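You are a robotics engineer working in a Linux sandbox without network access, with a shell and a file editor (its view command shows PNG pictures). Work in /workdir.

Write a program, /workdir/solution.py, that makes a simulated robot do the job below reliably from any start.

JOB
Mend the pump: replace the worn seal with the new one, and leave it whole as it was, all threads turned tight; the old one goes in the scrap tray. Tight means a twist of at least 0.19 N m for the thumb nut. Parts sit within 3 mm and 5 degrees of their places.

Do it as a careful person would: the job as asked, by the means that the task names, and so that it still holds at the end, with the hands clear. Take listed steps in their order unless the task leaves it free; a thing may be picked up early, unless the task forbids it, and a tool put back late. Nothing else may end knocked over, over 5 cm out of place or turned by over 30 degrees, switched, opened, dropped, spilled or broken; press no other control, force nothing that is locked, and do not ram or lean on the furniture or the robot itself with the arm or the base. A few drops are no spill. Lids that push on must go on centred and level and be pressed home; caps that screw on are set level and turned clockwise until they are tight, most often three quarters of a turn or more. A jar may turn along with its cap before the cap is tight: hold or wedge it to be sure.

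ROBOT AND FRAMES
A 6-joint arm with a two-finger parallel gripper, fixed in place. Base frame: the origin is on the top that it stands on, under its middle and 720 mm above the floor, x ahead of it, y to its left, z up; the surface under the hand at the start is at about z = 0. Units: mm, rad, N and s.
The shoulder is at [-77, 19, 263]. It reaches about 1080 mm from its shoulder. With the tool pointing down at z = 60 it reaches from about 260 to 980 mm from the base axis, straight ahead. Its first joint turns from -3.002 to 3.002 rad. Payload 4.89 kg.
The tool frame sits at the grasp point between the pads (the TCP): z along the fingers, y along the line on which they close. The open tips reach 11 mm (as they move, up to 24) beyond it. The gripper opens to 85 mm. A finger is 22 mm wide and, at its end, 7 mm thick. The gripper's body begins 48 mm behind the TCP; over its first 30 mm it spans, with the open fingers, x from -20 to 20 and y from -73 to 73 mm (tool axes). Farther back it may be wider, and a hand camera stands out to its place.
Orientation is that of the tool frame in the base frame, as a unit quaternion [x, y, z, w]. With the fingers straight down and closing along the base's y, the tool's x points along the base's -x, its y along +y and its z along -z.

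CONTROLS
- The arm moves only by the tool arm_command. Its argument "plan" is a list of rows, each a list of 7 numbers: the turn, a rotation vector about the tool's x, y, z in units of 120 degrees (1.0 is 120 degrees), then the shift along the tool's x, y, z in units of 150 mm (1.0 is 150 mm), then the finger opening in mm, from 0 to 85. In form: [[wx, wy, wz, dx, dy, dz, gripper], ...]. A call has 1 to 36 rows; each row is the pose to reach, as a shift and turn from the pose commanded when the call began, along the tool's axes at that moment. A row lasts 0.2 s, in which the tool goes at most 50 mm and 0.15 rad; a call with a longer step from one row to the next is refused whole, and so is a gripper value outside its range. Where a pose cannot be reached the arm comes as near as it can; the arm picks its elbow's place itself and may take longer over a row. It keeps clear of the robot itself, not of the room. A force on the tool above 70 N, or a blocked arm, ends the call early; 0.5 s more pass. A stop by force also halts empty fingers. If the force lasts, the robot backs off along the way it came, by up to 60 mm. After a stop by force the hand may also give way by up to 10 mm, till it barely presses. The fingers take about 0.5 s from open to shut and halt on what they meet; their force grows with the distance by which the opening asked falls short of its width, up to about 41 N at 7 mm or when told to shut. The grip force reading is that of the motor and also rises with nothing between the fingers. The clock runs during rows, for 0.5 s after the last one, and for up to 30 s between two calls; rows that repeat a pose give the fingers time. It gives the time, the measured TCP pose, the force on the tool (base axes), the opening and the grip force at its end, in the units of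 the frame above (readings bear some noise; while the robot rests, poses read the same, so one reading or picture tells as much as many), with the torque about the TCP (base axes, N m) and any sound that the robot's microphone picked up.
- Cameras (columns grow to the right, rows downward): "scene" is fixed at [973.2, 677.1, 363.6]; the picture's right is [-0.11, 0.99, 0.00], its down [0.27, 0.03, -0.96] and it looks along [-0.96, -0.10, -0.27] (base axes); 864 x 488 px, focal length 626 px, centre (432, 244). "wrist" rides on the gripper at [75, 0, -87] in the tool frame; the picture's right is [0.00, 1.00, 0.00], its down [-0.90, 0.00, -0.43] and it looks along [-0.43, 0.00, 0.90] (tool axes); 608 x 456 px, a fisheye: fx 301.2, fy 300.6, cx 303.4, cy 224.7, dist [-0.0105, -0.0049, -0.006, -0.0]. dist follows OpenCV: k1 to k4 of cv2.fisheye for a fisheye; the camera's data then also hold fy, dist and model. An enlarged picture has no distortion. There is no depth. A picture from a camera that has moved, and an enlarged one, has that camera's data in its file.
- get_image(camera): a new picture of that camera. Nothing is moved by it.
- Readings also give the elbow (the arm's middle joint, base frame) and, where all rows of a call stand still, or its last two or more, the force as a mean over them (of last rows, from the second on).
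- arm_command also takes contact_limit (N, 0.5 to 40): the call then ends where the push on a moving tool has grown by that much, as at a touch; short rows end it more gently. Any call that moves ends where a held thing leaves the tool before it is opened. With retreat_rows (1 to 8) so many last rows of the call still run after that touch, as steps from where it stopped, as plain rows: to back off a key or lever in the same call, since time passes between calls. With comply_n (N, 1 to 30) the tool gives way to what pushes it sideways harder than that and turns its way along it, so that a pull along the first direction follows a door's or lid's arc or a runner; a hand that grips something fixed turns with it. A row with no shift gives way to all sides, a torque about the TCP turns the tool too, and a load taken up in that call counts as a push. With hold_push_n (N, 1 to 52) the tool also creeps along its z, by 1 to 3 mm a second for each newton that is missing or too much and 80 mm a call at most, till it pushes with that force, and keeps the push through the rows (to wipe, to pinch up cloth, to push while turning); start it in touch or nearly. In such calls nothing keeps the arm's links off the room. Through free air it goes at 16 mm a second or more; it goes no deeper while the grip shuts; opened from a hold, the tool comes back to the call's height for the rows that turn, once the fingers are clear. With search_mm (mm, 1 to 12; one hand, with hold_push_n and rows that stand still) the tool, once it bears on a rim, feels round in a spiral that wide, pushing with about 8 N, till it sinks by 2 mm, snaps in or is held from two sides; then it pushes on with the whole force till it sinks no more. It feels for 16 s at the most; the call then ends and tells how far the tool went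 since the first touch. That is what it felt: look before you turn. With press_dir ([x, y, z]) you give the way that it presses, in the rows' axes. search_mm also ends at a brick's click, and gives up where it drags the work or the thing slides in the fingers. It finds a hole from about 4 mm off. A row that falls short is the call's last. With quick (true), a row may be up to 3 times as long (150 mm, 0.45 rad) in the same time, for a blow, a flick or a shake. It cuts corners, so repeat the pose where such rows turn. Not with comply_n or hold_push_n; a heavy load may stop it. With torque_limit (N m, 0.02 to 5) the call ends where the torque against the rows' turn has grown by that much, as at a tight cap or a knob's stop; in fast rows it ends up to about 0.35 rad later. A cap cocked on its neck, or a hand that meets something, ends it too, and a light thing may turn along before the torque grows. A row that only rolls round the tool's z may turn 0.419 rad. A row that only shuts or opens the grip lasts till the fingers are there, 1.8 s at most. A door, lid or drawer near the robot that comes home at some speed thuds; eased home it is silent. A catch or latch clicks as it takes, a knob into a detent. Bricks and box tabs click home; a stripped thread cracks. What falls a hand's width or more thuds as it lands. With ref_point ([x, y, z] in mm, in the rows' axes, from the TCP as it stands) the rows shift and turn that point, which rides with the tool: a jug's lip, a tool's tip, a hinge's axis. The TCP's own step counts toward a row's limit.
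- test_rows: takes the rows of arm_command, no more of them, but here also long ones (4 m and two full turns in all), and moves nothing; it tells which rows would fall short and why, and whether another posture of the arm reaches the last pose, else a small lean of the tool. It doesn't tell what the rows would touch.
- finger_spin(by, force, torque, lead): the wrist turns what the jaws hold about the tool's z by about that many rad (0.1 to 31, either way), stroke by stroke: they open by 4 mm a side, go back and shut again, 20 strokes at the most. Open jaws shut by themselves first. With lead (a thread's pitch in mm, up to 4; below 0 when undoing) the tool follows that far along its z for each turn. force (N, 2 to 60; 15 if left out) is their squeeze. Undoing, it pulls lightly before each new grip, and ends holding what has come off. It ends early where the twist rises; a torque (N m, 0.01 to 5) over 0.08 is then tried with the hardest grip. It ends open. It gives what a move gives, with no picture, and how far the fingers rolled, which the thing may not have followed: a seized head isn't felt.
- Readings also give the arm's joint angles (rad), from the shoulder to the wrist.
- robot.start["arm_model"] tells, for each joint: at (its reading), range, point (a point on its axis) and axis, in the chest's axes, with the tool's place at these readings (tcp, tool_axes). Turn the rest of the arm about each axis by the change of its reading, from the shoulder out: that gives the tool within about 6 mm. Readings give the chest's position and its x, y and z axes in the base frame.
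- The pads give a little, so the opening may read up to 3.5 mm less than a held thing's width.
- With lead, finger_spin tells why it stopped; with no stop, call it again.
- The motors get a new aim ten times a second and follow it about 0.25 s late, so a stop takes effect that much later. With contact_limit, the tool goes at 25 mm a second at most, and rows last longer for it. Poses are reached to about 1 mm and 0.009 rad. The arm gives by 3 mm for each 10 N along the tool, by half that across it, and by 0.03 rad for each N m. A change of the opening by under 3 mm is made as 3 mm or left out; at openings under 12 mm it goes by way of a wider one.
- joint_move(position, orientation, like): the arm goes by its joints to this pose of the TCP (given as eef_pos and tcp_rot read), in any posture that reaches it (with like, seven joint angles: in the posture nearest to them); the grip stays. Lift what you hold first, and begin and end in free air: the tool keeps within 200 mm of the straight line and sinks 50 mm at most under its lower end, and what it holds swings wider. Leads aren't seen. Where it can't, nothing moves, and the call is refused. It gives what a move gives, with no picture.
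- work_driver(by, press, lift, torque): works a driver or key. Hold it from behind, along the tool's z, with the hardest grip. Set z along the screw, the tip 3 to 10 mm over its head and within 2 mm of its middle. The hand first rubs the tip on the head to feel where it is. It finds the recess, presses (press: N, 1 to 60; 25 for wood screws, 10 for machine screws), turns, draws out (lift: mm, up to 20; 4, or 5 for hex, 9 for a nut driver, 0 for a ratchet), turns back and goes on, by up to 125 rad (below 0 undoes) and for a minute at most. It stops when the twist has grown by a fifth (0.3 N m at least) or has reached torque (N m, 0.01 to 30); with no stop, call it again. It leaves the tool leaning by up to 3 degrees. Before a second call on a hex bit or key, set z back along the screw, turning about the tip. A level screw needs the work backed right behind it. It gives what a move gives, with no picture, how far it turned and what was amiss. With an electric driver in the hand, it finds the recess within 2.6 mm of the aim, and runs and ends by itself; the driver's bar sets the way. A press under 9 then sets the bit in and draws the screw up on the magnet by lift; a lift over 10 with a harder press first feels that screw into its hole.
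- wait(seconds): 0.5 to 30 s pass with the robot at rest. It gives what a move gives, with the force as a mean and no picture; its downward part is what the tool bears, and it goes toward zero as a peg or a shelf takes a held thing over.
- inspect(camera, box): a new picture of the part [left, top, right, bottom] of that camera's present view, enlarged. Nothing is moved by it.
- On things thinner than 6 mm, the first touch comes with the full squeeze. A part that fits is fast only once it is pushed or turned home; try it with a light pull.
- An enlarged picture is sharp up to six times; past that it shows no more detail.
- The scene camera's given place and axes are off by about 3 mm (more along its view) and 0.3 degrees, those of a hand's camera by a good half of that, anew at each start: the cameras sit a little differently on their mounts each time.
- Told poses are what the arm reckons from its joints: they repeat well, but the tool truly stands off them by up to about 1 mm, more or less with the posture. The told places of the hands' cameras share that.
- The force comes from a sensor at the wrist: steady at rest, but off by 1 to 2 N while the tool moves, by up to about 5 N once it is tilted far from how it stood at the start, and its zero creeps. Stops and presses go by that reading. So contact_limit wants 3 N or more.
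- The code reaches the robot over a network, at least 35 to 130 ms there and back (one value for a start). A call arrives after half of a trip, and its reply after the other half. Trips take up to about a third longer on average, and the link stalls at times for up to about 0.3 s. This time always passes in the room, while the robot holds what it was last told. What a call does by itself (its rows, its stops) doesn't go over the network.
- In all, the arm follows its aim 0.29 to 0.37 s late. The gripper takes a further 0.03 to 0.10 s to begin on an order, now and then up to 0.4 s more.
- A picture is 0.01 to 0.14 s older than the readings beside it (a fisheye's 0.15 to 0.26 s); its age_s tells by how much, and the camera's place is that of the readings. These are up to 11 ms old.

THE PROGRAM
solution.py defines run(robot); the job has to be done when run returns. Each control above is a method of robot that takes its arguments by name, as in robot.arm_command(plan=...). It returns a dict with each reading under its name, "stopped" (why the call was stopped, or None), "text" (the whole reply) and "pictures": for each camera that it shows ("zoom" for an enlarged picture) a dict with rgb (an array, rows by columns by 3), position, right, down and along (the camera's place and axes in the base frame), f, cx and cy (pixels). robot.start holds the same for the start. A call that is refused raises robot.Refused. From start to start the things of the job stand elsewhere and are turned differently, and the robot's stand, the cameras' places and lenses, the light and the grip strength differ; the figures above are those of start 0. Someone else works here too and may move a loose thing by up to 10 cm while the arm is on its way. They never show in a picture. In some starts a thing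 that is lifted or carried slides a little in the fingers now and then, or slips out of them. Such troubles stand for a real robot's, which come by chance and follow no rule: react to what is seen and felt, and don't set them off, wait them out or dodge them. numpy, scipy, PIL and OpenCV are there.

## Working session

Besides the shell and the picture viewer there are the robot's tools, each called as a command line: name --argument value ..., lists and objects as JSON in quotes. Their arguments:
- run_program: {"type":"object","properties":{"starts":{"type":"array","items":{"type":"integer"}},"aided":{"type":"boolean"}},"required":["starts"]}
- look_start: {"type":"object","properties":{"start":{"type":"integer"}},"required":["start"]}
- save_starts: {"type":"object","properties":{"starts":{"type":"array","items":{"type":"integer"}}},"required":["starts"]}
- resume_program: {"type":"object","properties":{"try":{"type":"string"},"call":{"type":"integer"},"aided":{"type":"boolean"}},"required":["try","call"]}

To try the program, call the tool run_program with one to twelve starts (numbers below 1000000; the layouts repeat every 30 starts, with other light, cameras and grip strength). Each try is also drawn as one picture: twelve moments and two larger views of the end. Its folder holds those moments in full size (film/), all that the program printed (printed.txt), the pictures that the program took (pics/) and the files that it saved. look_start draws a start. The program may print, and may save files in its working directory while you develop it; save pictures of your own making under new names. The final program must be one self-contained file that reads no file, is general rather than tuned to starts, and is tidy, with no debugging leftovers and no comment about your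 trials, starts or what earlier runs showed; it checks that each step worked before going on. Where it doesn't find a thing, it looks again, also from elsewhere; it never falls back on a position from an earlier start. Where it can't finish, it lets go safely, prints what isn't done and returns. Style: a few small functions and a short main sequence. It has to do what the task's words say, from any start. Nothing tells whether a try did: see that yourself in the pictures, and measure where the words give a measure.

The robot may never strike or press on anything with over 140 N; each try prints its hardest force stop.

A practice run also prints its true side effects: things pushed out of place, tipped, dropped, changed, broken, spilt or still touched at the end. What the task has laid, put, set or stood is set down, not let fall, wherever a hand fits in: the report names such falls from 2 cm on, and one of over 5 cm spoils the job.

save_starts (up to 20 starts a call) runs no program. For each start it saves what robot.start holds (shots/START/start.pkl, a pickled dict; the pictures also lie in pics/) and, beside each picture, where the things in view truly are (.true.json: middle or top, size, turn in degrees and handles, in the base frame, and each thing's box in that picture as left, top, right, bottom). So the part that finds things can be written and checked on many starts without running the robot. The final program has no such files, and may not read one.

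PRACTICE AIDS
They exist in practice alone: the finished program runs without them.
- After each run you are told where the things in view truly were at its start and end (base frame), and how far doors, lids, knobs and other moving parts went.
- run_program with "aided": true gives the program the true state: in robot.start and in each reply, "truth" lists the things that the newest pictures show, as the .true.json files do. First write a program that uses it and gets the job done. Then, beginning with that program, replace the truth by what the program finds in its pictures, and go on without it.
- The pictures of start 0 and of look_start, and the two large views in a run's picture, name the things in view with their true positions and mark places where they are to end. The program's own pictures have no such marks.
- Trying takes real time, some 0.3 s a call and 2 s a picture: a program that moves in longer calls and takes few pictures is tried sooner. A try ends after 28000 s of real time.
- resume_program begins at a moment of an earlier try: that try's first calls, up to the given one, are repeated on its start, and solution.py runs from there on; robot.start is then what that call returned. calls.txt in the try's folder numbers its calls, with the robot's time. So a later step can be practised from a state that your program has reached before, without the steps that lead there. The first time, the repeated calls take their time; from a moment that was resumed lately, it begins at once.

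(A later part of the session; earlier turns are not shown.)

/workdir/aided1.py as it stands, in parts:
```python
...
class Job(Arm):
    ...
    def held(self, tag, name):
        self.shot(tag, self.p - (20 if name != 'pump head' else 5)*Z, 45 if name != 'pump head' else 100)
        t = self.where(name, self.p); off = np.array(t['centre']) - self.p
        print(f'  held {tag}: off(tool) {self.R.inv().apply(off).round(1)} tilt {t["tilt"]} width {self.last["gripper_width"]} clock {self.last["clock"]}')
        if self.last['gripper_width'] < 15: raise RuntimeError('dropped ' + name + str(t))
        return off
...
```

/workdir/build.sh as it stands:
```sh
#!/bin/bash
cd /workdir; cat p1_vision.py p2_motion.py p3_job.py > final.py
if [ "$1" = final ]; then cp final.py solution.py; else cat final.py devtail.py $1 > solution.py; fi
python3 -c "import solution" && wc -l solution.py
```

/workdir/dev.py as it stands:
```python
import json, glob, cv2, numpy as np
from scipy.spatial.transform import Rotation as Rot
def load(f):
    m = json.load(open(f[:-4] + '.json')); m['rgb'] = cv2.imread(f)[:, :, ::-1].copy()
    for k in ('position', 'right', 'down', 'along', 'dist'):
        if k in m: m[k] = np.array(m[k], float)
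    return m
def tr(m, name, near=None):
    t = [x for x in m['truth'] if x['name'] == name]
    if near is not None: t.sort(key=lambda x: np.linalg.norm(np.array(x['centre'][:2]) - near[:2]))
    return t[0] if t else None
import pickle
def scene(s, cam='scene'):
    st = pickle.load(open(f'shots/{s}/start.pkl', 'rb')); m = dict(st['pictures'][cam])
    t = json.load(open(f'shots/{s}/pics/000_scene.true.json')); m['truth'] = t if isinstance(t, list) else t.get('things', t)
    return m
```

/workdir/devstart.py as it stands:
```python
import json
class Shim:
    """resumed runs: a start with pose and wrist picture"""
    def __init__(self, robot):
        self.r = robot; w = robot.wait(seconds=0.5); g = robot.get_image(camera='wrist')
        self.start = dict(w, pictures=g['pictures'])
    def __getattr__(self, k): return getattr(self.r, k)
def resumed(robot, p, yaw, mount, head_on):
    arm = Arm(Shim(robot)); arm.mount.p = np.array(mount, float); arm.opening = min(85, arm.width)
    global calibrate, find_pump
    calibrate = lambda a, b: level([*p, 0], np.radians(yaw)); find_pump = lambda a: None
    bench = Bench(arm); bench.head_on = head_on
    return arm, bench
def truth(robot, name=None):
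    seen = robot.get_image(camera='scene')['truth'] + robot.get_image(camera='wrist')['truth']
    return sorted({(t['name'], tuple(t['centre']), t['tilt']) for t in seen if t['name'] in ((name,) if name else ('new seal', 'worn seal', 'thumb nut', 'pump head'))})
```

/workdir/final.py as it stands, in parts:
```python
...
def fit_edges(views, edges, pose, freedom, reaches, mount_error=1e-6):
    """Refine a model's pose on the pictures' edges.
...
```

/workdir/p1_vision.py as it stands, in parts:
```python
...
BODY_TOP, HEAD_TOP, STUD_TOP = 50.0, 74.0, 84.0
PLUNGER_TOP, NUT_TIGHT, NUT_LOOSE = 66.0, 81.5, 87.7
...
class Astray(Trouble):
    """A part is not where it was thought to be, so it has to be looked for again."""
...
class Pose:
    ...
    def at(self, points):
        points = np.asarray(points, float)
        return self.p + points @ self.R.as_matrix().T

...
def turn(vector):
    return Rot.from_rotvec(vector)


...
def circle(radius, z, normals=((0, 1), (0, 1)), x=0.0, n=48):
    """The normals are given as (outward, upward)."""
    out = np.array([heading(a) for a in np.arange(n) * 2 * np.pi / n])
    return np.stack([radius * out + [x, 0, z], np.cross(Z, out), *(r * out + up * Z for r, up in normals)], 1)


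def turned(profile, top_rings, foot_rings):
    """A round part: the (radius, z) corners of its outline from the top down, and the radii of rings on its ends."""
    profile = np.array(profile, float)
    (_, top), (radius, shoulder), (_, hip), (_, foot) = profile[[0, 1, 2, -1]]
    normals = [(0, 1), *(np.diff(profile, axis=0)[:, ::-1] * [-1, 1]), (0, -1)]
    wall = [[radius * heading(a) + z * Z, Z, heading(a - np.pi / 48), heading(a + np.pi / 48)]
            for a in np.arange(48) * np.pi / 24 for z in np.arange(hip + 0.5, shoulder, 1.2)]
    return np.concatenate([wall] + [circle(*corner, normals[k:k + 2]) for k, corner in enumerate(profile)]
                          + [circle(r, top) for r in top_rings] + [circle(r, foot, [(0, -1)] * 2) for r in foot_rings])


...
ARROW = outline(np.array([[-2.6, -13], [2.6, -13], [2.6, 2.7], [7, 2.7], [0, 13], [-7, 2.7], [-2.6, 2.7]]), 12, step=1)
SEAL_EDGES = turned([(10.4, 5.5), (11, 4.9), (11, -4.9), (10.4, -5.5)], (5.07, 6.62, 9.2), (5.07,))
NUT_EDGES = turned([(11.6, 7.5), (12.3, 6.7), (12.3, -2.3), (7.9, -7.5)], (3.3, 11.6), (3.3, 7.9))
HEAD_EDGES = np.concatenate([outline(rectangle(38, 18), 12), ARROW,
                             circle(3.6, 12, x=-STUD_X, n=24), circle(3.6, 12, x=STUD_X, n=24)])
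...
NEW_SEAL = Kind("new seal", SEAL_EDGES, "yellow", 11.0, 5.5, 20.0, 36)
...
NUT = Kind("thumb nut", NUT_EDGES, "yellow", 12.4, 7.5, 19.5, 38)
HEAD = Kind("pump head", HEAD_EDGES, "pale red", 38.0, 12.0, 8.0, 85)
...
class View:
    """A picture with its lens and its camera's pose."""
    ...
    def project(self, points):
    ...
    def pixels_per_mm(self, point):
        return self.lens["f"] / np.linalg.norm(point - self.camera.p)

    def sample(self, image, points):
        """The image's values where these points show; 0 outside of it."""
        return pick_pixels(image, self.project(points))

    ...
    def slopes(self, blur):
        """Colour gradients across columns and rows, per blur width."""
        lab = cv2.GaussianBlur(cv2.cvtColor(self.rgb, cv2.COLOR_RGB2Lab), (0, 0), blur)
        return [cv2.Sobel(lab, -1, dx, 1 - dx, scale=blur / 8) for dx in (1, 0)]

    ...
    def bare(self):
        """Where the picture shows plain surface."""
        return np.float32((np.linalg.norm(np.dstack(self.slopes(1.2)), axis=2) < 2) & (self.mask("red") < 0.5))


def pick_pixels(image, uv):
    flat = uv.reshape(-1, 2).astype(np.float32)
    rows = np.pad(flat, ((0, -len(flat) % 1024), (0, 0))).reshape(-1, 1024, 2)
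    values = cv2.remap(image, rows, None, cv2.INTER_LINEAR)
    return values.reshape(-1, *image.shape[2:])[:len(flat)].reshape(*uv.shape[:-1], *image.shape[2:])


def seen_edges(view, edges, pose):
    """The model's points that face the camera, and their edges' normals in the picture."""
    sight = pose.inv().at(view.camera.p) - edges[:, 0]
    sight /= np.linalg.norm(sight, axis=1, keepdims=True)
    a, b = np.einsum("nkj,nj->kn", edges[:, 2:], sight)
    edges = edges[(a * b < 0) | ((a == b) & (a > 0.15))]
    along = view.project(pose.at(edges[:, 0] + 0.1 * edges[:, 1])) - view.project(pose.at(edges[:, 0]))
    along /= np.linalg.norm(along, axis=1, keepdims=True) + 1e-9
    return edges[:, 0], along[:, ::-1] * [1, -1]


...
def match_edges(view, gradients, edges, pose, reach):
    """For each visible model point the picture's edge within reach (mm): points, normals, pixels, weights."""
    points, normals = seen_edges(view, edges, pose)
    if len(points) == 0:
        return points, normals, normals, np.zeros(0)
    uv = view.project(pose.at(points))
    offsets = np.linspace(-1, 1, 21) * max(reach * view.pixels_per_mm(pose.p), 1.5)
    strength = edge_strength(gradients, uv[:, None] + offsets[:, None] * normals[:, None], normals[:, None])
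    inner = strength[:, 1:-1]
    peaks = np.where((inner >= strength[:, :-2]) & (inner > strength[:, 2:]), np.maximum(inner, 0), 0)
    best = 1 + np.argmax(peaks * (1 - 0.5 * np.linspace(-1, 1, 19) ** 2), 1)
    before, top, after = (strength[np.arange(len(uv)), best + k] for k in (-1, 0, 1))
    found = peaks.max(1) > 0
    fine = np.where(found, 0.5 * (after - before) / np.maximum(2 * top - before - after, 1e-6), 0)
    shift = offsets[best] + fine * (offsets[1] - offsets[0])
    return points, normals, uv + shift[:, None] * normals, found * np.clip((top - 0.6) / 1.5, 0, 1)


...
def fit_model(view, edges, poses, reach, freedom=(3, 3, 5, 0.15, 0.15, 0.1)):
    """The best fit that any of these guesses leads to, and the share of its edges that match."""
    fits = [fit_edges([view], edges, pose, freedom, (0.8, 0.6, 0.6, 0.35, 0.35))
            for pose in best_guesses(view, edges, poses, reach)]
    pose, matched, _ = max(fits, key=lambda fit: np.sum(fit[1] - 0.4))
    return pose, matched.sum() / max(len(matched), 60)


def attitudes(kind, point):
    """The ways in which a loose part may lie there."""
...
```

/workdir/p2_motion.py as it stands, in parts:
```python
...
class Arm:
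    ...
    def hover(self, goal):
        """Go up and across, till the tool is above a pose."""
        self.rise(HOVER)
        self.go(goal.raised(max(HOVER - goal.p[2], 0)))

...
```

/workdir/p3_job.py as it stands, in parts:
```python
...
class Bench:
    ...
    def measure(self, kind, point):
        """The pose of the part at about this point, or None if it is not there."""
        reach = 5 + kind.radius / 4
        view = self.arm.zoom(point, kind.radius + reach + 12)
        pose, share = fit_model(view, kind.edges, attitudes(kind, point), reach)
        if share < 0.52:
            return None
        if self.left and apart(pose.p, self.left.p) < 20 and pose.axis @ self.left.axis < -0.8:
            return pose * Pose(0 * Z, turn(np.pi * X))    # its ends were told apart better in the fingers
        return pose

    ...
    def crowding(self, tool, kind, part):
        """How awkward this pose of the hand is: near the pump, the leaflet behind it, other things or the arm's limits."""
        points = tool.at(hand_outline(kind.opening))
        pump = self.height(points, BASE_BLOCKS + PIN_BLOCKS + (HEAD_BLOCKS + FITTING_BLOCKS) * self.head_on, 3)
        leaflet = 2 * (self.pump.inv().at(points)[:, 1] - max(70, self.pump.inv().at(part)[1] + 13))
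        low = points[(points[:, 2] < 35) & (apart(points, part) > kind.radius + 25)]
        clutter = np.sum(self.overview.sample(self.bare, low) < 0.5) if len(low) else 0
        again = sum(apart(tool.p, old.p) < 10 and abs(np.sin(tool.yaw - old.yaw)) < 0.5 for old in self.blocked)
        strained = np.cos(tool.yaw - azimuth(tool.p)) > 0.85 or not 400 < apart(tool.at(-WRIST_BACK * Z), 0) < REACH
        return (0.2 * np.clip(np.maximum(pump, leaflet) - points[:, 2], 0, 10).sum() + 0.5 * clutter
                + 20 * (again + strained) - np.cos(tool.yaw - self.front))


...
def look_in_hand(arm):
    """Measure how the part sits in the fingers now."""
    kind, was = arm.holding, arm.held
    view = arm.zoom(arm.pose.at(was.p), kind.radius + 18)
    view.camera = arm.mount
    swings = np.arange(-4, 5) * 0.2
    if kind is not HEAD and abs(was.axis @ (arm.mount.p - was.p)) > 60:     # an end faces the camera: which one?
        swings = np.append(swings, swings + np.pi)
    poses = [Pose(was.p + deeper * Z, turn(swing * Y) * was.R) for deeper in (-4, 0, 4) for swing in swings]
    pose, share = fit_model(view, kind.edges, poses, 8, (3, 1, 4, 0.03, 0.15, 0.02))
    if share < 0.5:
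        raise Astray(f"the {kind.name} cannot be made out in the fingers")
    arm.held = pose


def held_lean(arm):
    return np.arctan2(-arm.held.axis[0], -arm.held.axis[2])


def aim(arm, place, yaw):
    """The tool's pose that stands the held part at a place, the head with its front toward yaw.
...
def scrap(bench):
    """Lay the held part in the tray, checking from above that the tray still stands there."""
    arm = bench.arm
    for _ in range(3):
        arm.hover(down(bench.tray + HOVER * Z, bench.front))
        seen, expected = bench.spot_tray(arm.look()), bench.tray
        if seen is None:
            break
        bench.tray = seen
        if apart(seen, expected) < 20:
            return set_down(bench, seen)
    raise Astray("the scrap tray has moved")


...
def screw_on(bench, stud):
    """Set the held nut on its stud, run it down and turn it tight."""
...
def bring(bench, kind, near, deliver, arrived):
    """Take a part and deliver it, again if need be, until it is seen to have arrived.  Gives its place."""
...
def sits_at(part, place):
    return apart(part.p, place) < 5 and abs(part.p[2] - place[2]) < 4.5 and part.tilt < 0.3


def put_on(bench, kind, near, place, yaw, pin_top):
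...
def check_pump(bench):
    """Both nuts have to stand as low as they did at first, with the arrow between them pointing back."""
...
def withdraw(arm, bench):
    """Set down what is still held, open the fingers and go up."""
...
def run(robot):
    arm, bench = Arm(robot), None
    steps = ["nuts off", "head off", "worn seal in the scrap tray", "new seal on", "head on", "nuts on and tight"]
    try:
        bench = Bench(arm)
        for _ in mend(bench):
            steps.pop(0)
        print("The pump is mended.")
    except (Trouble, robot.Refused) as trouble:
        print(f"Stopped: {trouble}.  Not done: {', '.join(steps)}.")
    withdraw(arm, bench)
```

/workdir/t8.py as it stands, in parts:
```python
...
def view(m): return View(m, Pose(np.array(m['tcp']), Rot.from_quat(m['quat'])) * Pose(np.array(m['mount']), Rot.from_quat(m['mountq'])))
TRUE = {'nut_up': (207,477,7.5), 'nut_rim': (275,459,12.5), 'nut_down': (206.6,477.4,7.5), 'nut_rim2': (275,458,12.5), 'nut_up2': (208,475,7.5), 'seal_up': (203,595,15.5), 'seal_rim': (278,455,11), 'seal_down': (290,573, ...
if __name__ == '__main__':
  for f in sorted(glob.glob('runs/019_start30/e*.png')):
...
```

```bash
cd /workdir && python3 - <<'E'
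def sub(f, a, b):
    s=open(f).read(); assert s.count(a)==1,(f,a,s.count(a)); open(f,'w').write(s.replace(a,b))
sub('p1_vision.py',"(0, -len(flat) % 1024)","(0, 1024 - len(flat) % 1024)")
sub('p1_vision.py',"""    if len(points) == 0:
        return points, normals, normals, np.zeros(0)
""","")
sub('p3_job.py',"clutter = np.sum(self.overview.sample(self.bare, low) < 0.5) if len(low) else 0","clutter = np.sum(self.overview.sample(self.bare, low) < 0.5)")
sub('p3_job.py',"""join(steps)}.")
    withdraw(arm, bench)""","""join(steps)}.")
    finally:
        withdraw(arm, bench)""")
E
python3 - <<'E'
from t8 import *
m=load('runs/019_start30/e01_nut_up_side.png'); v=view(m)
print(fit_model(v, HEAD.edges, [Pose(np.array([207,477,7.]), turn(np.pi*X))], 5), v.sample(v.bare(), np.zeros((0,3))))
E
grep -v -e blobs runs/020_start30/trace.txt | cut -c1-170; cat runs/020_start30/calls.txt | tail -12
```

```text
(Pose(p=array([202., 472.,   7.]), R=Rotation.from_matrix(array([[ 1.,  0.,  0.],
                            [ 0., -1., -0.],
                            [ 0.,  0., -1.]]))), np.float64(0.0)) []
322.4 c2 fit_model -> (<[208.3 476.1   7.3] y0.6 t1.3> 0.84) 
326.1 c4 fit_model -> (<[208.4 476.5   7.9] y-0.3 t0.7> 0.77) 
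326.1 c4 find  thumb nut [207.  477.    7.5] -> <[208.4 476.5   7.9] y-0.3 t0.7> 
326.1 c4 choose_grasp  thumb nut <[208.4 476.5   7.5] y0.0 t180.0> -> <[197.2 473.5  25.7] y14.9 t135.0> 
337.8 c9 grip_on  thumb nut <[208.4 476.5   7.5] y0.0 t180.0> -> None 
354.1 c15    ! eef_pos: [258.2, 454.4, 24.7] | ft_force: [-0.9, 5.1, 2.8] | ft_torque: [-0.62, 0.12, -0.48] | gripper_width: 24.5 | grip_force: 40.8 | stopped in row 13: 
356.7 c17 set_down  [275.5 459.3   0. ] -> None 
364.0 c20 fit_model -> (<[276.6 460.5  14.6] y-78.6 t91.0> 0.86) 
367.5 c22 fit_model -> (<[275.8 459.8  16.7] y-77.9 t90.7> 0.88) 
367.5 c22 find  thumb nut [275.5 459.3  12.6] -> <[275.8 459.8  16.7] y-77.9 t90.7> 
367.5 c22 UPSET thumb nut <[275.8 459.8  16.7] y-77.9 t90.7>
367.5 c22 choose_grasp  thumb nut <[275.8 459.8  12.4] y104.8 t90.0> -> <[287.  462.8  25.7] y-165.2 t135.0> 
381.5 c28 grip_on  thumb nut <[275.8 459.8  12.4] y104.8 t90.0> -> None 
395.3 c33    ! eef_pos: [192.2, 480.7, 24.8] | ft_force: [-1.2, 4.5, 3.7] | ft_torque: [-0.43, 0.22, -0.39] | gripper_width: 24.8 | grip_force: 40.9 | stopped in row 13: 
397.9 c35 set_down  [204.8 476.4   0. ] -> None 
405.8 c38 fit_model -> (<[204.5 477.1   4.9] y-0.7 t179.6> 0.77) 
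409.5 c40 fit_model -> (<[205.6 477.1   3.2] y-0.2 t178.8> 0.57) 
409.5 c40 find  thumb nut [204.5 477.1  13.1] -> <[205.6 477.1   3.2] y-0.2 t178.8> 
409.5 c40 UPSET thumb nut <[205.6 477.1   3.2] y-0.2 t178.8>
413.4 c42 fit_model -> (<[255.2 523.5   6.3] y0.7 t0.7> 0.87) 
416.7 c44 fit_model -> (<[255.5 523.8   6.5] y-0.5 t1.2> 0.86) 
416.7 c44 find  thumb nut [254.  524.    7.5] -> <[255.5 523.8   6.5] y-0.5 t1.2> 
416.7 c44 choose_grasp  thumb nut <[255.5 523.8   7.5] y0.0 t180.0> -> <[258.5 535.   25.7] y-105.1 t135.0> 
428.5 c49 grip_on  thumb nut <[255.5 523.8   7.5] y0.0 t180.0> -> None 
442.6 c54    ! eef_pos: [256.1, 453.6, 24.4] | ft_force: [-1.0, 5.0, 3.7] | ft_torque: [-0.68, 0.19, -0.51] | gripper_width: 24.8 | grip_force: 41.0 | stopped in row 13: 
445.2 c56 set_down  [274.  457.9   0. ] -> None 
452.4 c59 fit_model -> (<[275.1 458.3  14.9] y-78.9 t91.2> 0.92) 
455.9 c61 fit_model -> (<[274.5 457.4  16.7] y-78.2 t90.8> 0.88) 
455.9 c61 find  thumb nut [273.9 458.2  12.7] -> <[274.5 457.4  16.7] y-78.2 t90.8> 
455.9 c61 UPSET thumb nut <[274.5 457.4  16.7] y-78.2 t90.8>
459.6 c63 fit_model -> (<[204.9 594.4  14.5] y0.4 t0.8> 0.87) 
463.1 c65 fit_model -> (<[204.4 593.8  14.3] y0.0 t0.7> 0.86) 
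463.1 c65 find  new seal [203. 595.  15.] -> <[204.4 593.8  14.3] y0.0 t0.7> 
463.1 c65 choose_grasp  new seal <[204.4 593.8  15.5] y0.0 t180.0> -> <[212.8 585.4  35.7] y134.9 t135.0> 
478.8 c71 grip_on  new seal <[204.4 593.8  15.5] y0.0 t180.0> -> None 
492.8 c76    ! eef_pos: [235.3, 513.6, 24.8] | ft_force: [1.2, 4.1, 2.4] | ft_torque: [-0.62, 0.25, -0.18] | gripper_width: 22.0 | grip_force: 41.0 | stopped in row 12: t
495.4 c78 set_down  [250.1 527.3   0. ] -> None 
501.0 c80 fit_model -> (<[258.8 520.8  11. ] y-45.7 t90.3> 0.97) 
504.2 c82 fit_model -> (<[257.9 520.3   7.9] y-44.5 t89.1> 0.50) 
506.1 c83 fit_model -> (<[203.1 475.3   9.6] y-59.9 t89.0> 0.38) 
507.9 c84 fit_model -> (<[270.1 453.1   9.2] y46.4 t138.0> 0.36) 
514.0 c87 fit_model -> (<[261.4 521.2   7.2] y-44.6 t88.8> 0.65) 
518.5 c89 fit_model -> (<[257.2 520.    6.4] y-44.3 t89.0> 0.48) 
520.4 c90 fit_model -> (<[202.6 476.1  10.4] y-35.3 t87.3> 0.38) 
522.3 c91 fit_model -> (<[269.4 452.1   6.9] y46.5 t137.8> 0.38) 
525.9 c93 fit_model -> (<[257.6 518.1   5.6] y-48.3 t91.3> 0.47) 
527.7 c94 fit_model -> (<[207.2 483.   15.2] y0.1 t177.6> 0.29) 
529.6 c95 fit_model -> (<[272.3 452.1   7.1] y-65.7 t88.6> 0.31) 
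534.5 c97 fit_model -> (<[258.8 522.8   6.7] y-44.1 t89.1> 0.85) 
538.9 c99 fit_model -> (<[258.2 520.6   8.7] y-49.8 t92.9> 0.58) 
538.9 c99 find  new seal [250.  527.7  13.3] -> <[258.2 520.6   8.7] y-49.8 t92.9> 
538.9 c99 UPSET new seal <[258.2 520.6   8.7] y-49.8 t92.9>
538.9 c99 choose_grasp  new seal <[258.2 520.6  11. ] y135.2 t89.9> -> <[266.6 529.   25.8] y-134.9 t135.0> 
551.3 c104 grip_on  new seal <[258.2 520.6  11. ] y135.2 t89.9> -> None 
565.6 c109    ! eef_pos: [290.5, 569.1, 24.6] | ft_force: [1.7, -2.8, -1.8] | ft_torque: [0.47, 0.31, -0.08] | gripper_width: 21.5 | grip_force: 41.2 | stopped in row 11:
568.3 c111 set_down  [279.9 579.5   0. ] -> None 
571.6 c113 fit_model -> (<[286.7 575.2   4.8] y-0.4 t178.6> 0.95) 
575.5 c115 fit_model -> (<[286.7 574.7   4.3] y0.0 t178.7> 0.94) 
575.5 c115 find  new seal [280.2 579.5  12.6] -> <[286.7 574.7   4.3] y0.0 t178.7> 
575.5 c115 UPSET new seal <[286.7 574.7   4.3] y0.0 t178.7>
575.5 c115 === upset done
579.5 c117 fit_model -> (<[286.4 574.5   4.5] y-0.1 t178.9> 0.96) 
583.4 c119 fit_model -> (<[285.9 574.    3.9] y0.2 t178.6> 0.94) 
583.4 c119 find  new seal None -> <[285.9 574.    3.9] y0.2 t178.6> 
583.4 c119 choose_grasp  new seal <[285.9 574.    5.5] y0.2 t178.6> -> <[282.8 585.6  25.7] y-75.1 t135.0> 
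594.6 c124 grip_on  new seal <[285.9 574.    5.5] y0.2 t178.6> -> None 
599.9 c127 fit_model -> (<[-6.3 -0.  22.9] y-80.0 t44.1> 0.91) 
599.9 c127 look_in_hand -> None lean 135.9 w 21.5
606.2 c129 fit_model -> (<[-5.9 -0.1 22.4] y-79.7 t44.0> 0.91) 
606.2 c129 look_in_hand -> None lean 136.0 w 21.5
606.2 c129 seat RAISED the new seal sits askew in the fingers
616.9 c133    ! eef_pos: [237.3, 506.5, 24.6] | ft_force: [0.4, 4.5, 2.2] | ft_torque: [-0.63, 0.16, -0.28] | gripper_width: 21.5 | grip_force: 41.1 | stopped in row 12: 
619.6 c135 set_down  [251.5 520.2   0. ] -> None 
625.1 c137 fit_model -> (<[249.  525.4   9.2] y-46.2 t91.3> 0.98) 
628.5 c139 fit_model -> (<[249.9 525.5   6.8] y-45.5 t90.4> 0.65) 
628.5 c139 find  new seal [236.9 506.    5.5] -> <[249.9 525.5   6.8] y-45.5 t90.4> 
628.5 c139 choose_grasp  new seal <[249.9 525.5   6.8] y-45.5 t90.4> -> <[258.3 533.9  25.7] y-135.1 t135.0> 
640.9 c144 grip_on  new seal <[249.9 525.5   6.8] y-45.5 t90.4> -> None 
646.2 c147 fit_model -> (<[-1.3 -0.2 22.7] y-123.0 t135.3> 0.77) 
646.2 c147 look_in_hand -> None lean 44.7 w 21.2
651.0 c149 fit_model -> (<[-2.4 -0.2 24.1] y-123.5 t136.1> 0.81) 
651.0 c149 look_in_hand -> None lean 43.9 w 21.2
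651.0 c149 seat RAISED the new seal sits askew in the fingers
667.2 c154    ! eef_pos: [301.1, 580.8, 25.2] | ft_force: [0.3, -4.9, -1.4] | ft_torque: [0.51, 0.18, -0.47] | gripper_width: 21.2 | grip_force: 40.9 | stopped in row 14:
669.8 c156 set_down  [282.7 576.7   0. ] -> None 
674.5 c158 fit_model -> (<[288.4 576.7   5.5] y-0.9 t0.3> 0.87) 
678.4 c160 fit_model -> (<[287.8 576.5   3.5] y0.3 t0.6> 0.90) 
678.4 c160 find  new seal [300.8 581.4   5.5] -> <[287.8 576.5   3.5] y0.3 t0.6> 
678.4 c160 choose_grasp  new seal <[287.8 576.5   5.5] y0.3 t0.6> -> <[287.8 576.5  25.5] y-45.1 t180.0> 
688.8 c165 grip_on  new seal <[287.8 576.5   5.5] y0.3 t0.6> -> None 
694.1 c168 fit_model -> (<[-0.6 -0.  19.6] y-45.4 t179.6> 0.88) 
694.1 c168 look_in_hand -> None lean 0.3 w 21.2
698.9 c170 fit_model -> (<[-0.6 -0.1 19.7] y-45.4 t179.5> 0.79) 
698.9 c170 look_in_hand -> None lean 0.4 w 21.2
705.1 c173    ! eef_pos: [162.1, 614.3, 74.6] | ft_force: [-0.8, 0.4, 1.6] | ft_torque: [-0.06, -0.12, -0.02] | gripper_width: 21.2 | grip_force: 40.5 | stopped in row 14
705.1 c173 seat  [162.6 615.1  55.5] -2.36 66.00 -> None err [ 0.2 -0.4 -0.6]
712.1 c177 fit_model -> (<[164.2 614.3  55.2] y-1.1 t0.3> 0.81) 
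715.8 c179 fit_model -> (<[163.9 614.3  55.2] y0.3 t0.3> 0.72) 
715.8 c179 find  new seal [161.8 614.5  55.5] -> <[163.9 614.3  55.2] y0.3 t0.3> 
715.8 c179 bring  new seal None   -> [163.9 614.3  55.2] 
719.8 c181 fit_model -> (<[347.6 523.5  13.5] y45.2 t0.3> 0.93) 
723.8 c183 fit_model -> (<[347.5 523.4  13.4] y45.3 t0.8> 0.93) 
723.8 c183 find  pump head [346. 524.  12.] -> <[347.5 523.4  13.4] y45.3 t0.8> 
723.8 c183 choose_grasp  pump head <[347.5 523.4  13.4] y45.3 t0.8> -> <[347.5 523.4  21.4] y-44.7 t180.0> 
734.9 c188 grip_on  pump head <[347.5 523.4  13.4] y45.3 t0.8> -> None 
452 723.8 s wait
453 723.9 s inspect
454 725.0 s get_image
455 727.2 s arm_command
456 728.5 s arm_command
457 729.6 s arm_command
458 733.1 s arm_command
459 734.9 s arm_command
460 737.4 s arm_command
461 739.1 s arm_command
462 740.2 s wait
463 740.3 s inspect
```

```bash
cd /workdir && ls runs/020_start30/pics/*.png | wc -l; python3 - <<'E'
import glob,json
for f in sorted(glob.glob('runs/020_start30/pics/*zoom*.png'))[-40:]: print(f.split('/')[-1], end=' ')
E
grep -n inspect runs/020_start30/calls.txt | awk -F'[: ]' '$2>200{printf "%s@%s ", $2, $3}'
```

```text
71
292_zoom.png 295_zoom.png 299_zoom.png 303_zoom.png 322_zoom.png 325_zoom.png 329_zoom.png 333_zoom.png 352_zoom.png 355_zoom.png 357_zoom.png 359_zoom.png 366_zoom.png 369_zoom.png 371_zoom.png 373_zoom.png 377_zoom.png 379_zoom.png 381_zoom.png 385_zoom.png 388_zoom.png 406_zoom.png 410_zoom.png 414_zoom.png 417_zoom.png 427_zoom.png 431_zoom.png 441_zoom.png 444_zoom.png 455_zoom.png 458_zoom.png 470_zoom.png 473_zoom.png 483_zoom.png 486_zoom.png 496_zoom.png 499_zoom.png 503_zoom.png 506_zoom.png 516_zoom.png 206@322.4 209@326.1 228@364.0 231@367.5 250@405.8 253@409.5 257@413.4 260@416.8 278@452.5 281@456.0 285@459.6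 288@463.1 306@501.0 309@504.3 311@506.1 313@508.0 319@514.1 322@518.5 324@520.4 326@522.3 330@525.9 332@527.8 334@529.7 338@534.6 341@538.9 358@571.7 361@575.6 365@579.6 368@583.5 378@600.0 381@606.2 391@625.2 394@628.6 404@646.2 407@651.0 418@674.6 421@678.5 431@694.1 434@698.9 443@712.2 446@715.8 450@719.8 453@723.9 463@740.3 
```

```bash
cd /workdir && cat > t11.py <<'E'
from dev import *
from p1_vision import *
import sys
def show(v, kind, g, reach=8):
    p, q = fit_model(v, kind.edges, attitudes(kind, np.array(g, float)), reach)
    grads = v.slopes(max(0.9, 0.1 * v.pixels_per_mm(p.p)))
    pts, n, uv, w = match_edges(v, grads, kind.edges, p, .35)
    pr = v.project(p.at(pts)); ok = w * (abs(((pr - uv) * n).sum(1)) / v.pixels_per_mm(p.p) < .25)
    c = v.project(p.p).astype(int); h = int(19 * v.pixels_per_mm(p.p)); k = 200 / h
    im = cv2.resize(np.pad((v.rgb[:, :, ::-1] ** .7 * 255).astype(np.uint8), ((h, h), (h, h), (0, 0)))[c[1]:c[1] + 2 * h, c[0]:c[0] + 2 * h], (400, 400), interpolation=cv2.INTER_CUBIC)
    for u, o in zip(pr, ok): cv2.circle(im, tuple(((u - c + h + .5) * k).astype(int)), 1, (0, 255, 0) if o > .5 else (0, 0, 255), -1)
    cv2.putText(im, f'{p.p.round(1)} t{np.degrees(p.tilt):.0f} q{q:.2f}', (3, 14), 0, .45, (0, 255, 255))
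    return im
if __name__ == '__main__':
    d = 'runs/020_start30/pics/'
    L = [(292, NUT, (204, 476, 7.5)), (295, NUT, (204, 476, 7.5)), (352, NEW_SEAL, (257, 521, 5.5)), (355, NEW_SEAL, (257, 521, 5.5)), (369, NEW_SEAL, (257, 521, 5.5)), (377, NEW_SEAL, (257, 521, 5.5)), (299, NUT, (254, 524, 7.5)), (325, NUT, (274, 458, 7.5)), (499, NEW_SEAL, (163, 615, 55.5))]
    ims = [show(View(load(f'{d}{n}_zoom.png')), k, g) for n, k, g in L]
    cv2.imwrite('v/a.png', np.vstack([np.hstack(ims[k:k + 3]) for k in (0, 3, 6)]))
E
python3 t11.py
```

```text
(no output)
```

View /workdir/v/a.png

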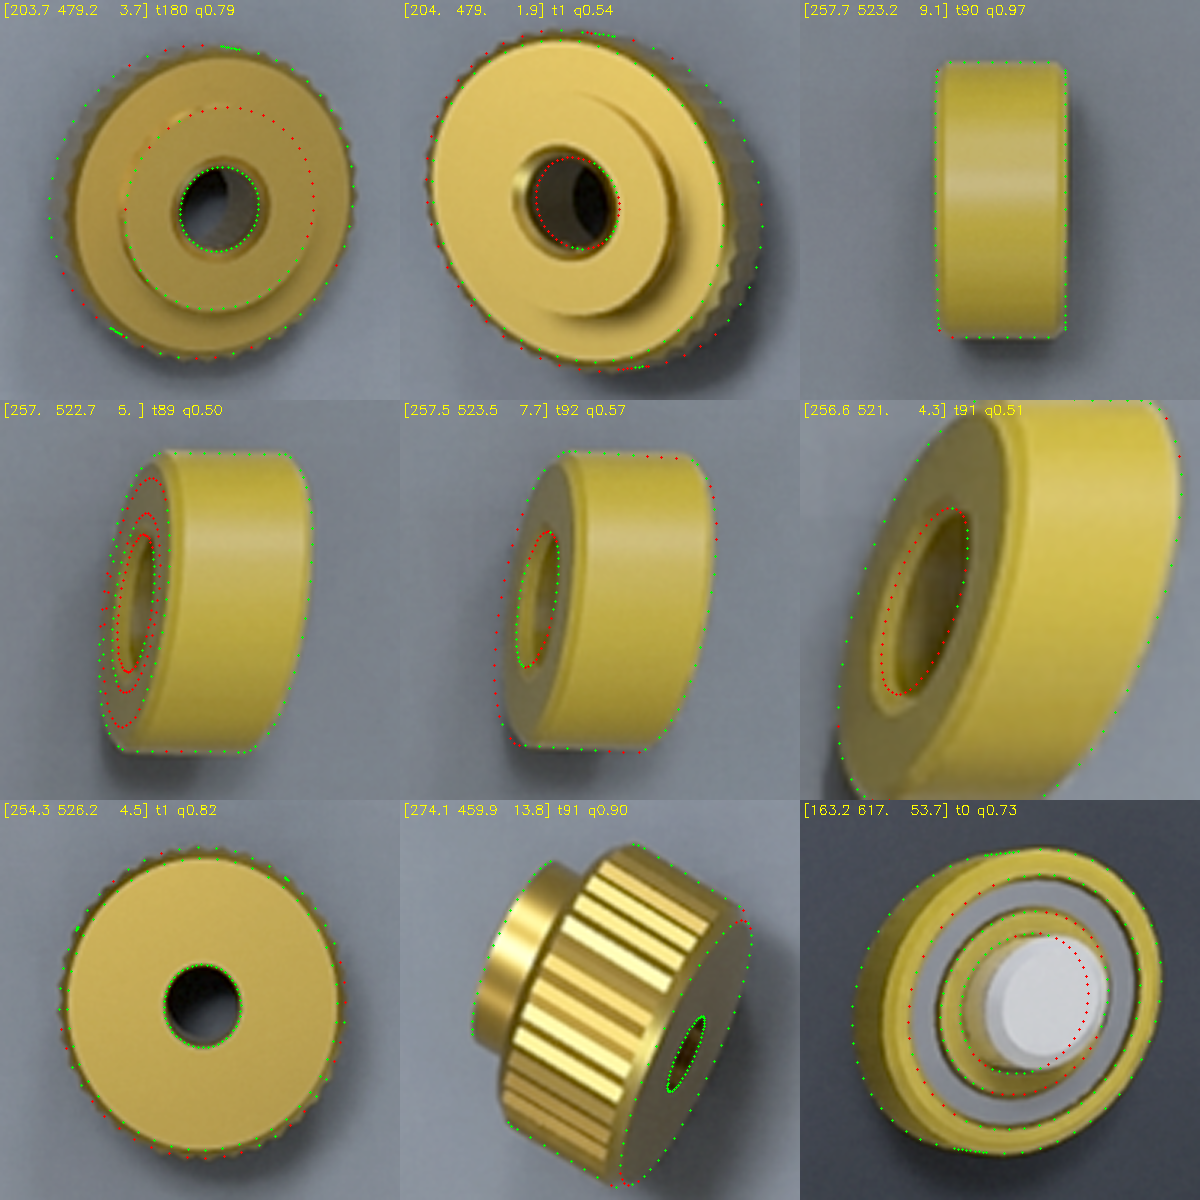

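```bash
cd /workdir && python3 - <<'E'
def sub(f, a, b):
    s=open(f).read(); assert s.count(a)==1,(f,a,s.count(a)); open(f,'w').write(s.replace(a,b))
f='p1_vision.py'
sub(f,'''def turned(profile, top_rings, foot_rings):
    """A round part: the (radius, z) corners of its outline from the top down, and the radii of rings on its ends."""
    profile = np.array(profile, float)
    (_, top), (radius, shoulder), (_, hip), (_, foot) = profile[[0, 1, 2, -1]]
''','''def turned(profile, rings):
    """A round part: the corners of its outline from the top down and the rings on its ends, as (radius, z)."""
    (radius, shoulder), (_, hip) = profile[1:3]
''')
sub(f,"+ [circle(r, top) for r in top_rings] + [circle(r, foot, [(0, -1)] * 2) for r in foot_rings])","+ [circle(r, z, [(0, np.sign(z))] * 2) for r, z in rings])")
sub(f,"(10.4, -5.5)], (5.07, 6.62, 9.2), (5.07,))","(10.4, -5.5)],\n                    [(5.07, 5.5), (6.62, 5.5), (9.2, 5.5), (10.3, -5.5), (5.07, -4.9)])")
sub(f,"(7.9, -7.5)], (3.3, 11.6), (3.3, 7.9))","(7.9, -7.5)],\n                   [(3.3, 7.5), (11.6, 7.5), (11.5, -2.5), (7.9, -7.5), (3.3, -6.8)])")
sub(f,"(a > 0.15))]","(a > 0.3))]")
E
python3 t11.py; python3 t10.py; python3 t1.py | tail -12
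```

```text
nut_hand_to_rim was [-5.4  0.  20.7] 135.0 fit [-4.9 -0.2 21.5] -45.0 0.91
nut_hand_to_down was [-1.5  0.2 18.7] 45.0 fit [-3.5 -0.1 23.6] -113.0 0.8
nut_hand_to_rim2 was [-4.4  0.6 20.9] 135.0 fit [-2.2 -0.  20.6] 137.0 0.78
nut_hand_to_up2 was [-0.8 -0.2 17.2] 45.0 fit [-1.6 -0.1 18.9] 43.0 0.91
seal_hand_to_rim was [-5.1 -0.3 22.6] 135.0 fit [-4.7 -0.2 22.8] -45.0 0.85
seal_hand_to_down was [-2.1  0.3 18.5] 45.0 fit [-3.9 -0.1 21.7] -136.0 0.96
seal_hand_to_rim2 was [-5.8  0.1 23.5] 135.0 fit [-5.7 -0.1 24.4] 135.0 0.92
seal_hand_to_up2 was [-1.8  0.  18.3] 45.0 fit [-4.2 -0.2 22.1] 44.0 0.93
2 60 0.8727793112469041 ['nut_down_above:3/0.74', 'nut_down_above:2/0.77'] 0.7871737003326416
hand thumb nut         43 med [-0.16 -0.1  20.05 -0.7   0.08  0.91] sd [1.07 0.7  0.62 0.67 0.58 0.11] q 0.19 0.95
head_on                11 med [-0.13  0.06  0.31  0.23  0.02  0.91] sd [0.32 0.31 0.2  0.21 0.21 0.02] q 0.86 0.94
hand pump head         22 med [-0.05 -0.06  9.82  0.21 -0.09  0.84] sd [0.73 0.12 0.65 0.27 0.22 0.02] q 0.8 0.88
worn_on                6 med [ 0.03 -0.02  0.01  0.4  -0.16  0.79] sd [0.24 0.24 0.13 0.28 0.18 0.02] q 0.77 0.82
hand worn seal         12 med [-0.8  -0.08 20.65  0.44 -0.12  0.86] sd [0.5  0.11 0.41 0.49 0.17 0.06] q 0.78 0.95
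near_newseal           7 med [-0.27  0.16 -0.09 -0.43 -0.07  0.97] sd [ 1.62  2.71  1.51  8.76 15.01  0.34] q 0.0 0.98
cross near_newseal     7 med [ 0.    0.   -2.43 39.49  0.    0.44] sd [ 0.    0.    3.83 60.8   0.    0.16] q 0.0 0.48
hand new seal          11 med [-0.56 -0.05 21.    0.04 -0.1   0.86] sd [1.64 1.11 0.29 0.35 0.19 0.2 ] q 0.21 0.95
seal_on                5 med [ 0.45  0.12 -0.02 -0.45 -0.08  0.8 ] sd [0.16 0.19 0.3  0.26 0.22 0.01] q 0.79 0.82
near_pumphead          5 med [-0.13 -0.03  0.3   0.25  0.26  0.92] sd [0.7  0.19 0.17 0.3  0.31 0.02] q 0.89 0.93
near_thumbnut          10 med [ 0.3   0.01  0.3  -1.45 -0.11  0.95] sd [0.62 0.39 0.17 0.23 0.21 0.01] q 0.93 0.96
cross near_thumbnut    10 med [  0.     0.     5.72 145.67   0.     0.37] sd [ 0.    0.    3.63 49.82  0.    0.04] q 0.3 0.43
```

View /workdir/v/a.png

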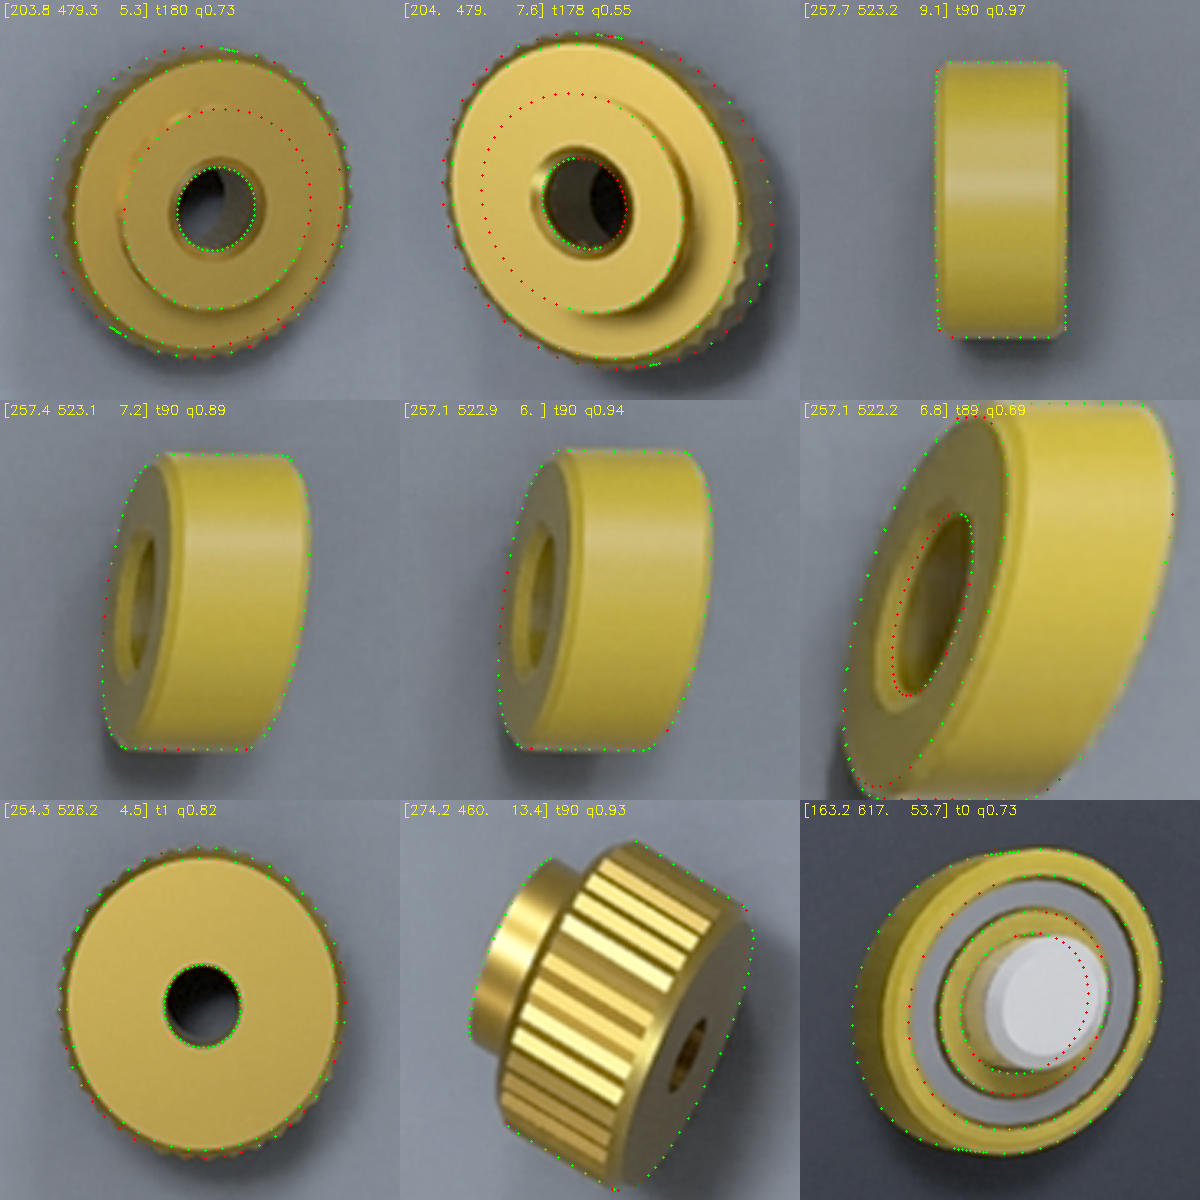

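```bash
cd /workdir && cat > t12.py <<'E'
from t8 import *
D = [(view(load(f)), np.array([208.6, 477, 7.5])) for f in glob.glob('runs/01[89]_start30/e*nut_down*.png')]
D += [(View(load(f'runs/020_start30/pics/{n}_zoom.png')), np.array([204, 479, 7.5])) for n in (292, 295)]
D += [(View(load(f'runs/014_start43/pics/{n}_zoom.png')), np.array(p)) for n, p in ((462, (184.8, 530.7, 7.5)), (465, (184.8, 530.7, 7.5)), (579, (287, 647, 7.5)), (582, (287, 647, 7.5)))]
P0 = [fit_model(v, NUT.edges, [Pose(g, turn(np.pi * X))], 8, (3, 3, 5, .01, .01, 0))[0] for v, g in D]
print([p.p for p in P0])
def ev(rings, prof=((11.6, 7.5), (12.3, 6.7), (12.3, -2.3), (7.9, -7.5))):
    e = turned(list(prof), [(3.3, 7.5), (11.6, 7.5)] + rings); r = []
    for (v, g), p in zip(D, P0):
        pp, m, _ = fit_edges([v], e, p, (3, 3, 5, .03, .03, .1), (.8, .6, .6, .35, .35)); r.append((m.mean(), np.sum(m - .4), pp.p[2]))
    r = np.array(r); return f'q {r[:,0].mean():.2f} min {r[:,0].min():.2f} sum {r[:,1].mean():.0f} min {r[:,1].min():.0f} z {r[:,2].mean():.1f}'
for face in ((11.3, -2.5), (11.5, -2.5), (11.7, -2.5), (11.5, -2), (11.5, -3)): print(face, ev([face, (7.9, -7.5), (3.3, -6.8)]))
for boss in ((7.6, -7.5), (7.75, -7.5), (8.05, -7.5)): print(boss, ev([(11.5, -2.5), boss, (3.3, -6.8)]))
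for hole in ([(4.05, -7.5)], [(3.9, -7.5)], [(3.3, -6.8), (4.05, -7.5)], [(3.2, -6.6), (4.0, -7.5)], [(3.3, -7.2)]): print(hole, ev([(11.5, -2.5), (7.9, -7.5)] + hole))
for r in (12.1, 12.2, 12.4): print(r, ev([(11.5, -2.5), (7.9, -7.5), (4.0, -7.5)], ((11.6, 7.5), (r, 6.8), (r, -1.8), (7.9, -7.5))))
print('no boss', ev([(11.5, -2.5), (3.3, -6.8), (4.05, -7.5)]))
print('upright', [round(np.sum(fit_edges([v], NUT.edges, fit_model(v, NUT.edges, [Pose(g)], 8)[0], (1,1,1,0,0,0), (.35,))[1] - .4)) for v, g in D])
E
python3 t12.py
```

```text
[array([208. , 476.8,   5.5]), array([209.8, 476.9,   9.9]), array([209.1, 477.2,   6.4]), array([207.8, 477. ,   6.3]), array([208. , 477.2,   9.3]), array([208.3, 477.7,   5.9]), array([203.8, 479.3,   5.2]), array([203.9, 478.9,   7.2]), array([185.1, 530.3,   9.4]), array([185.3, 530.4,   8.1]), array([288.3, 646.1,   9.1]), array([288.5, 645.9,  10.1])]
(11.3, -2.5) q 0.58 min 0.43 sum 37 min 6 z 10.5
(11.5, -2.5) q 0.63 min 0.48 sum 47 min 17 z 7.5
(11.7, -2.5) q 0.61 min 0.44 sum 43 min 8 z 5.5
(11.5, -2) q 0.62 min 0.44 sum 44 min 8 z 7.7
(11.5, -3) q 0.65 min 0.45 sum 50 min 11 z 7.6
(7.6, -7.5) q 0.54 min 0.43 sum 28 min 6 z 8.2
(7.75, -7.5) q 0.61 min 0.46 sum 43 min 13 z 8.2
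(8.05, -7.5) q 0.63 min 0.46 sum 46 min 12 z 6.8
[(4.05, -7.5)] q 0.63 min 0.52 sum 47 min 25 z 8.4
[(3.9, -7.5)] q 0.57 min 0.51 sum 34 min 23 z 8.5
[(3.3, -6.8), (4.05, -7.5)] q 0.67 min 0.55 sum 66 min 39 z 8.0
[(3.2, -6.6), (4.0, -7.5)] q 0.65 min 0.54 sum 62 min 37 z 9.2
[(3.3, -7.2)] q 0.62 min 0.43 sum 45 min 6 z 7.4
12.1 q 0.64 min 0.56 sum 49 min 33 z 10.9
12.2 q 0.65 min 0.56 sum 50 min 32 z 9.9
12.4 q 0.61 min 0.52 sum 42 min 25 z 8.2
no boss q 0.71 min 0.59 sum 63 min 40 z 7.6
upright [32, 52, 41, 27, 53, 45, 37, 23, 16, 48, 18, 35]
```

```bash
cd /workdir && python3 - <<'E'
def sub(f, a, b):
    s=open(f).read(); assert s.count(a)==1,(f,a,s.count(a)); open(f,'w').write(s.replace(a,b))
sub('p1_vision.py',"(11.5, -2.5), (7.9, -7.5), (3.3, -6.8)])","(11.5, -2.7), (7.9, -7.5), (4.05, -7.5), (3.3, -6.8)])")
f='p3_job.py'
sub(f,"if share < 0.52:","if share < 0.5:")
sub(f,"""    for _ in range(3):
        arm.hover(aim(arm, place, yaw))
        look_in_hand(arm)
        if abs(held_lean(arm)) > 0.15 or abs(arm.held.p[0]) > 5:
            raise Astray(f"the {kind.name} sits askew in the fingers")
        tool = aim(arm, place, yaw)
""","""    def straight_aim():
        if abs(held_lean(arm)) > 0.15 or abs(arm.held.p[0]) > 5:
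            raise Astray(f"the {kind.name} sits askew in the fingers")
        return aim(arm, place, yaw)

    for _ in range(3):
        arm.hover(straight_aim())
        look_in_hand(arm)
        tool = straight_aim()
""")
E
cat > d5.py <<'E'
def run(robot):
    arm, bench = resumed(robot, (162.6, 615.1), 44.9, (76.7, 1.1, -89.4), False)
    head_seat = bench.pump.at((BODY_TOP + HEAD.half) * Z)
    put_on(bench, HEAD, np.array([346, 524, 12.]), head_seat, bench.front, STUD_TOP)
    bench.head_on = True
    for stud in bench.studs:
        bring(bench, NUT, None, lambda: screw_on(bench, stud), lambda part: sits_at(part, stud + NUT_TIGHT * Z))
        bench.fitted.append(stud)
    check_pump(bench); withdraw(arm, bench)
E
./build.sh "devstart.py d5.py"
```

```text
989 solution.py
```

resume_program --try "020_start30" --call 453

```text
start 30: the program ran to its end; ended at 1264 s after 309 calls; force stops 0; side effects: none; picture: runs/021_start30/film.png
truly, at the start (base frame, mm): new seal middle [203.0, 595.0, 16.0], turned 133.0 degrees; pump head middle [163.0, 615.0, 62.0], turned 45.0 degrees; thumb nut middle [143.0, 595.0, 82.0], turned 45.0 degrees; thumb nut middle [182.0, 635.0, 82.0], turned 45.0 degrees; scrap top [332.0, 757.0, 4.0], turned 42.0 degrees; seal rest middle [50.0, 445.0, 7.0], turned 49.0 degrees; vacuum gauge middle [-122.0, 274.0, 27.0], turned 45.0 degrees
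truly, at the end (base frame, mm): pump head middle [162.0, 615.0, 62.0], turned 45.0 degrees; thumb nut middle [182.0, 635.0, 82.0], turned -40.0 degrees; thumb nut middle [143.0, 595.0, 82.0], turned 103.0 degrees; worn seal middle [335.0, 755.0, 10.0], turned 105.0 degrees; scrap top [332.0, 757.0, 4.0], turned 42.0 degrees; leaflet middle [-13.0, 782.0, 133.0], turned 49.0 degrees; seal rest middle [50.0, 445.0, 7.0], turned 49.0 degrees; scrap tray middle [332.0, 757.0, 11.0], turned 42.0 degrees
Trying again: the thumb nut sits askew in the fingers.
Trying again: the thumb nut sits askew in the fingers.
Trying again: the thumb nut sits askew in the fingers.
Trying again: the thumb nut sits askew in the fingers.
Trying again: the thumb nut sits askew in the fingers.
```

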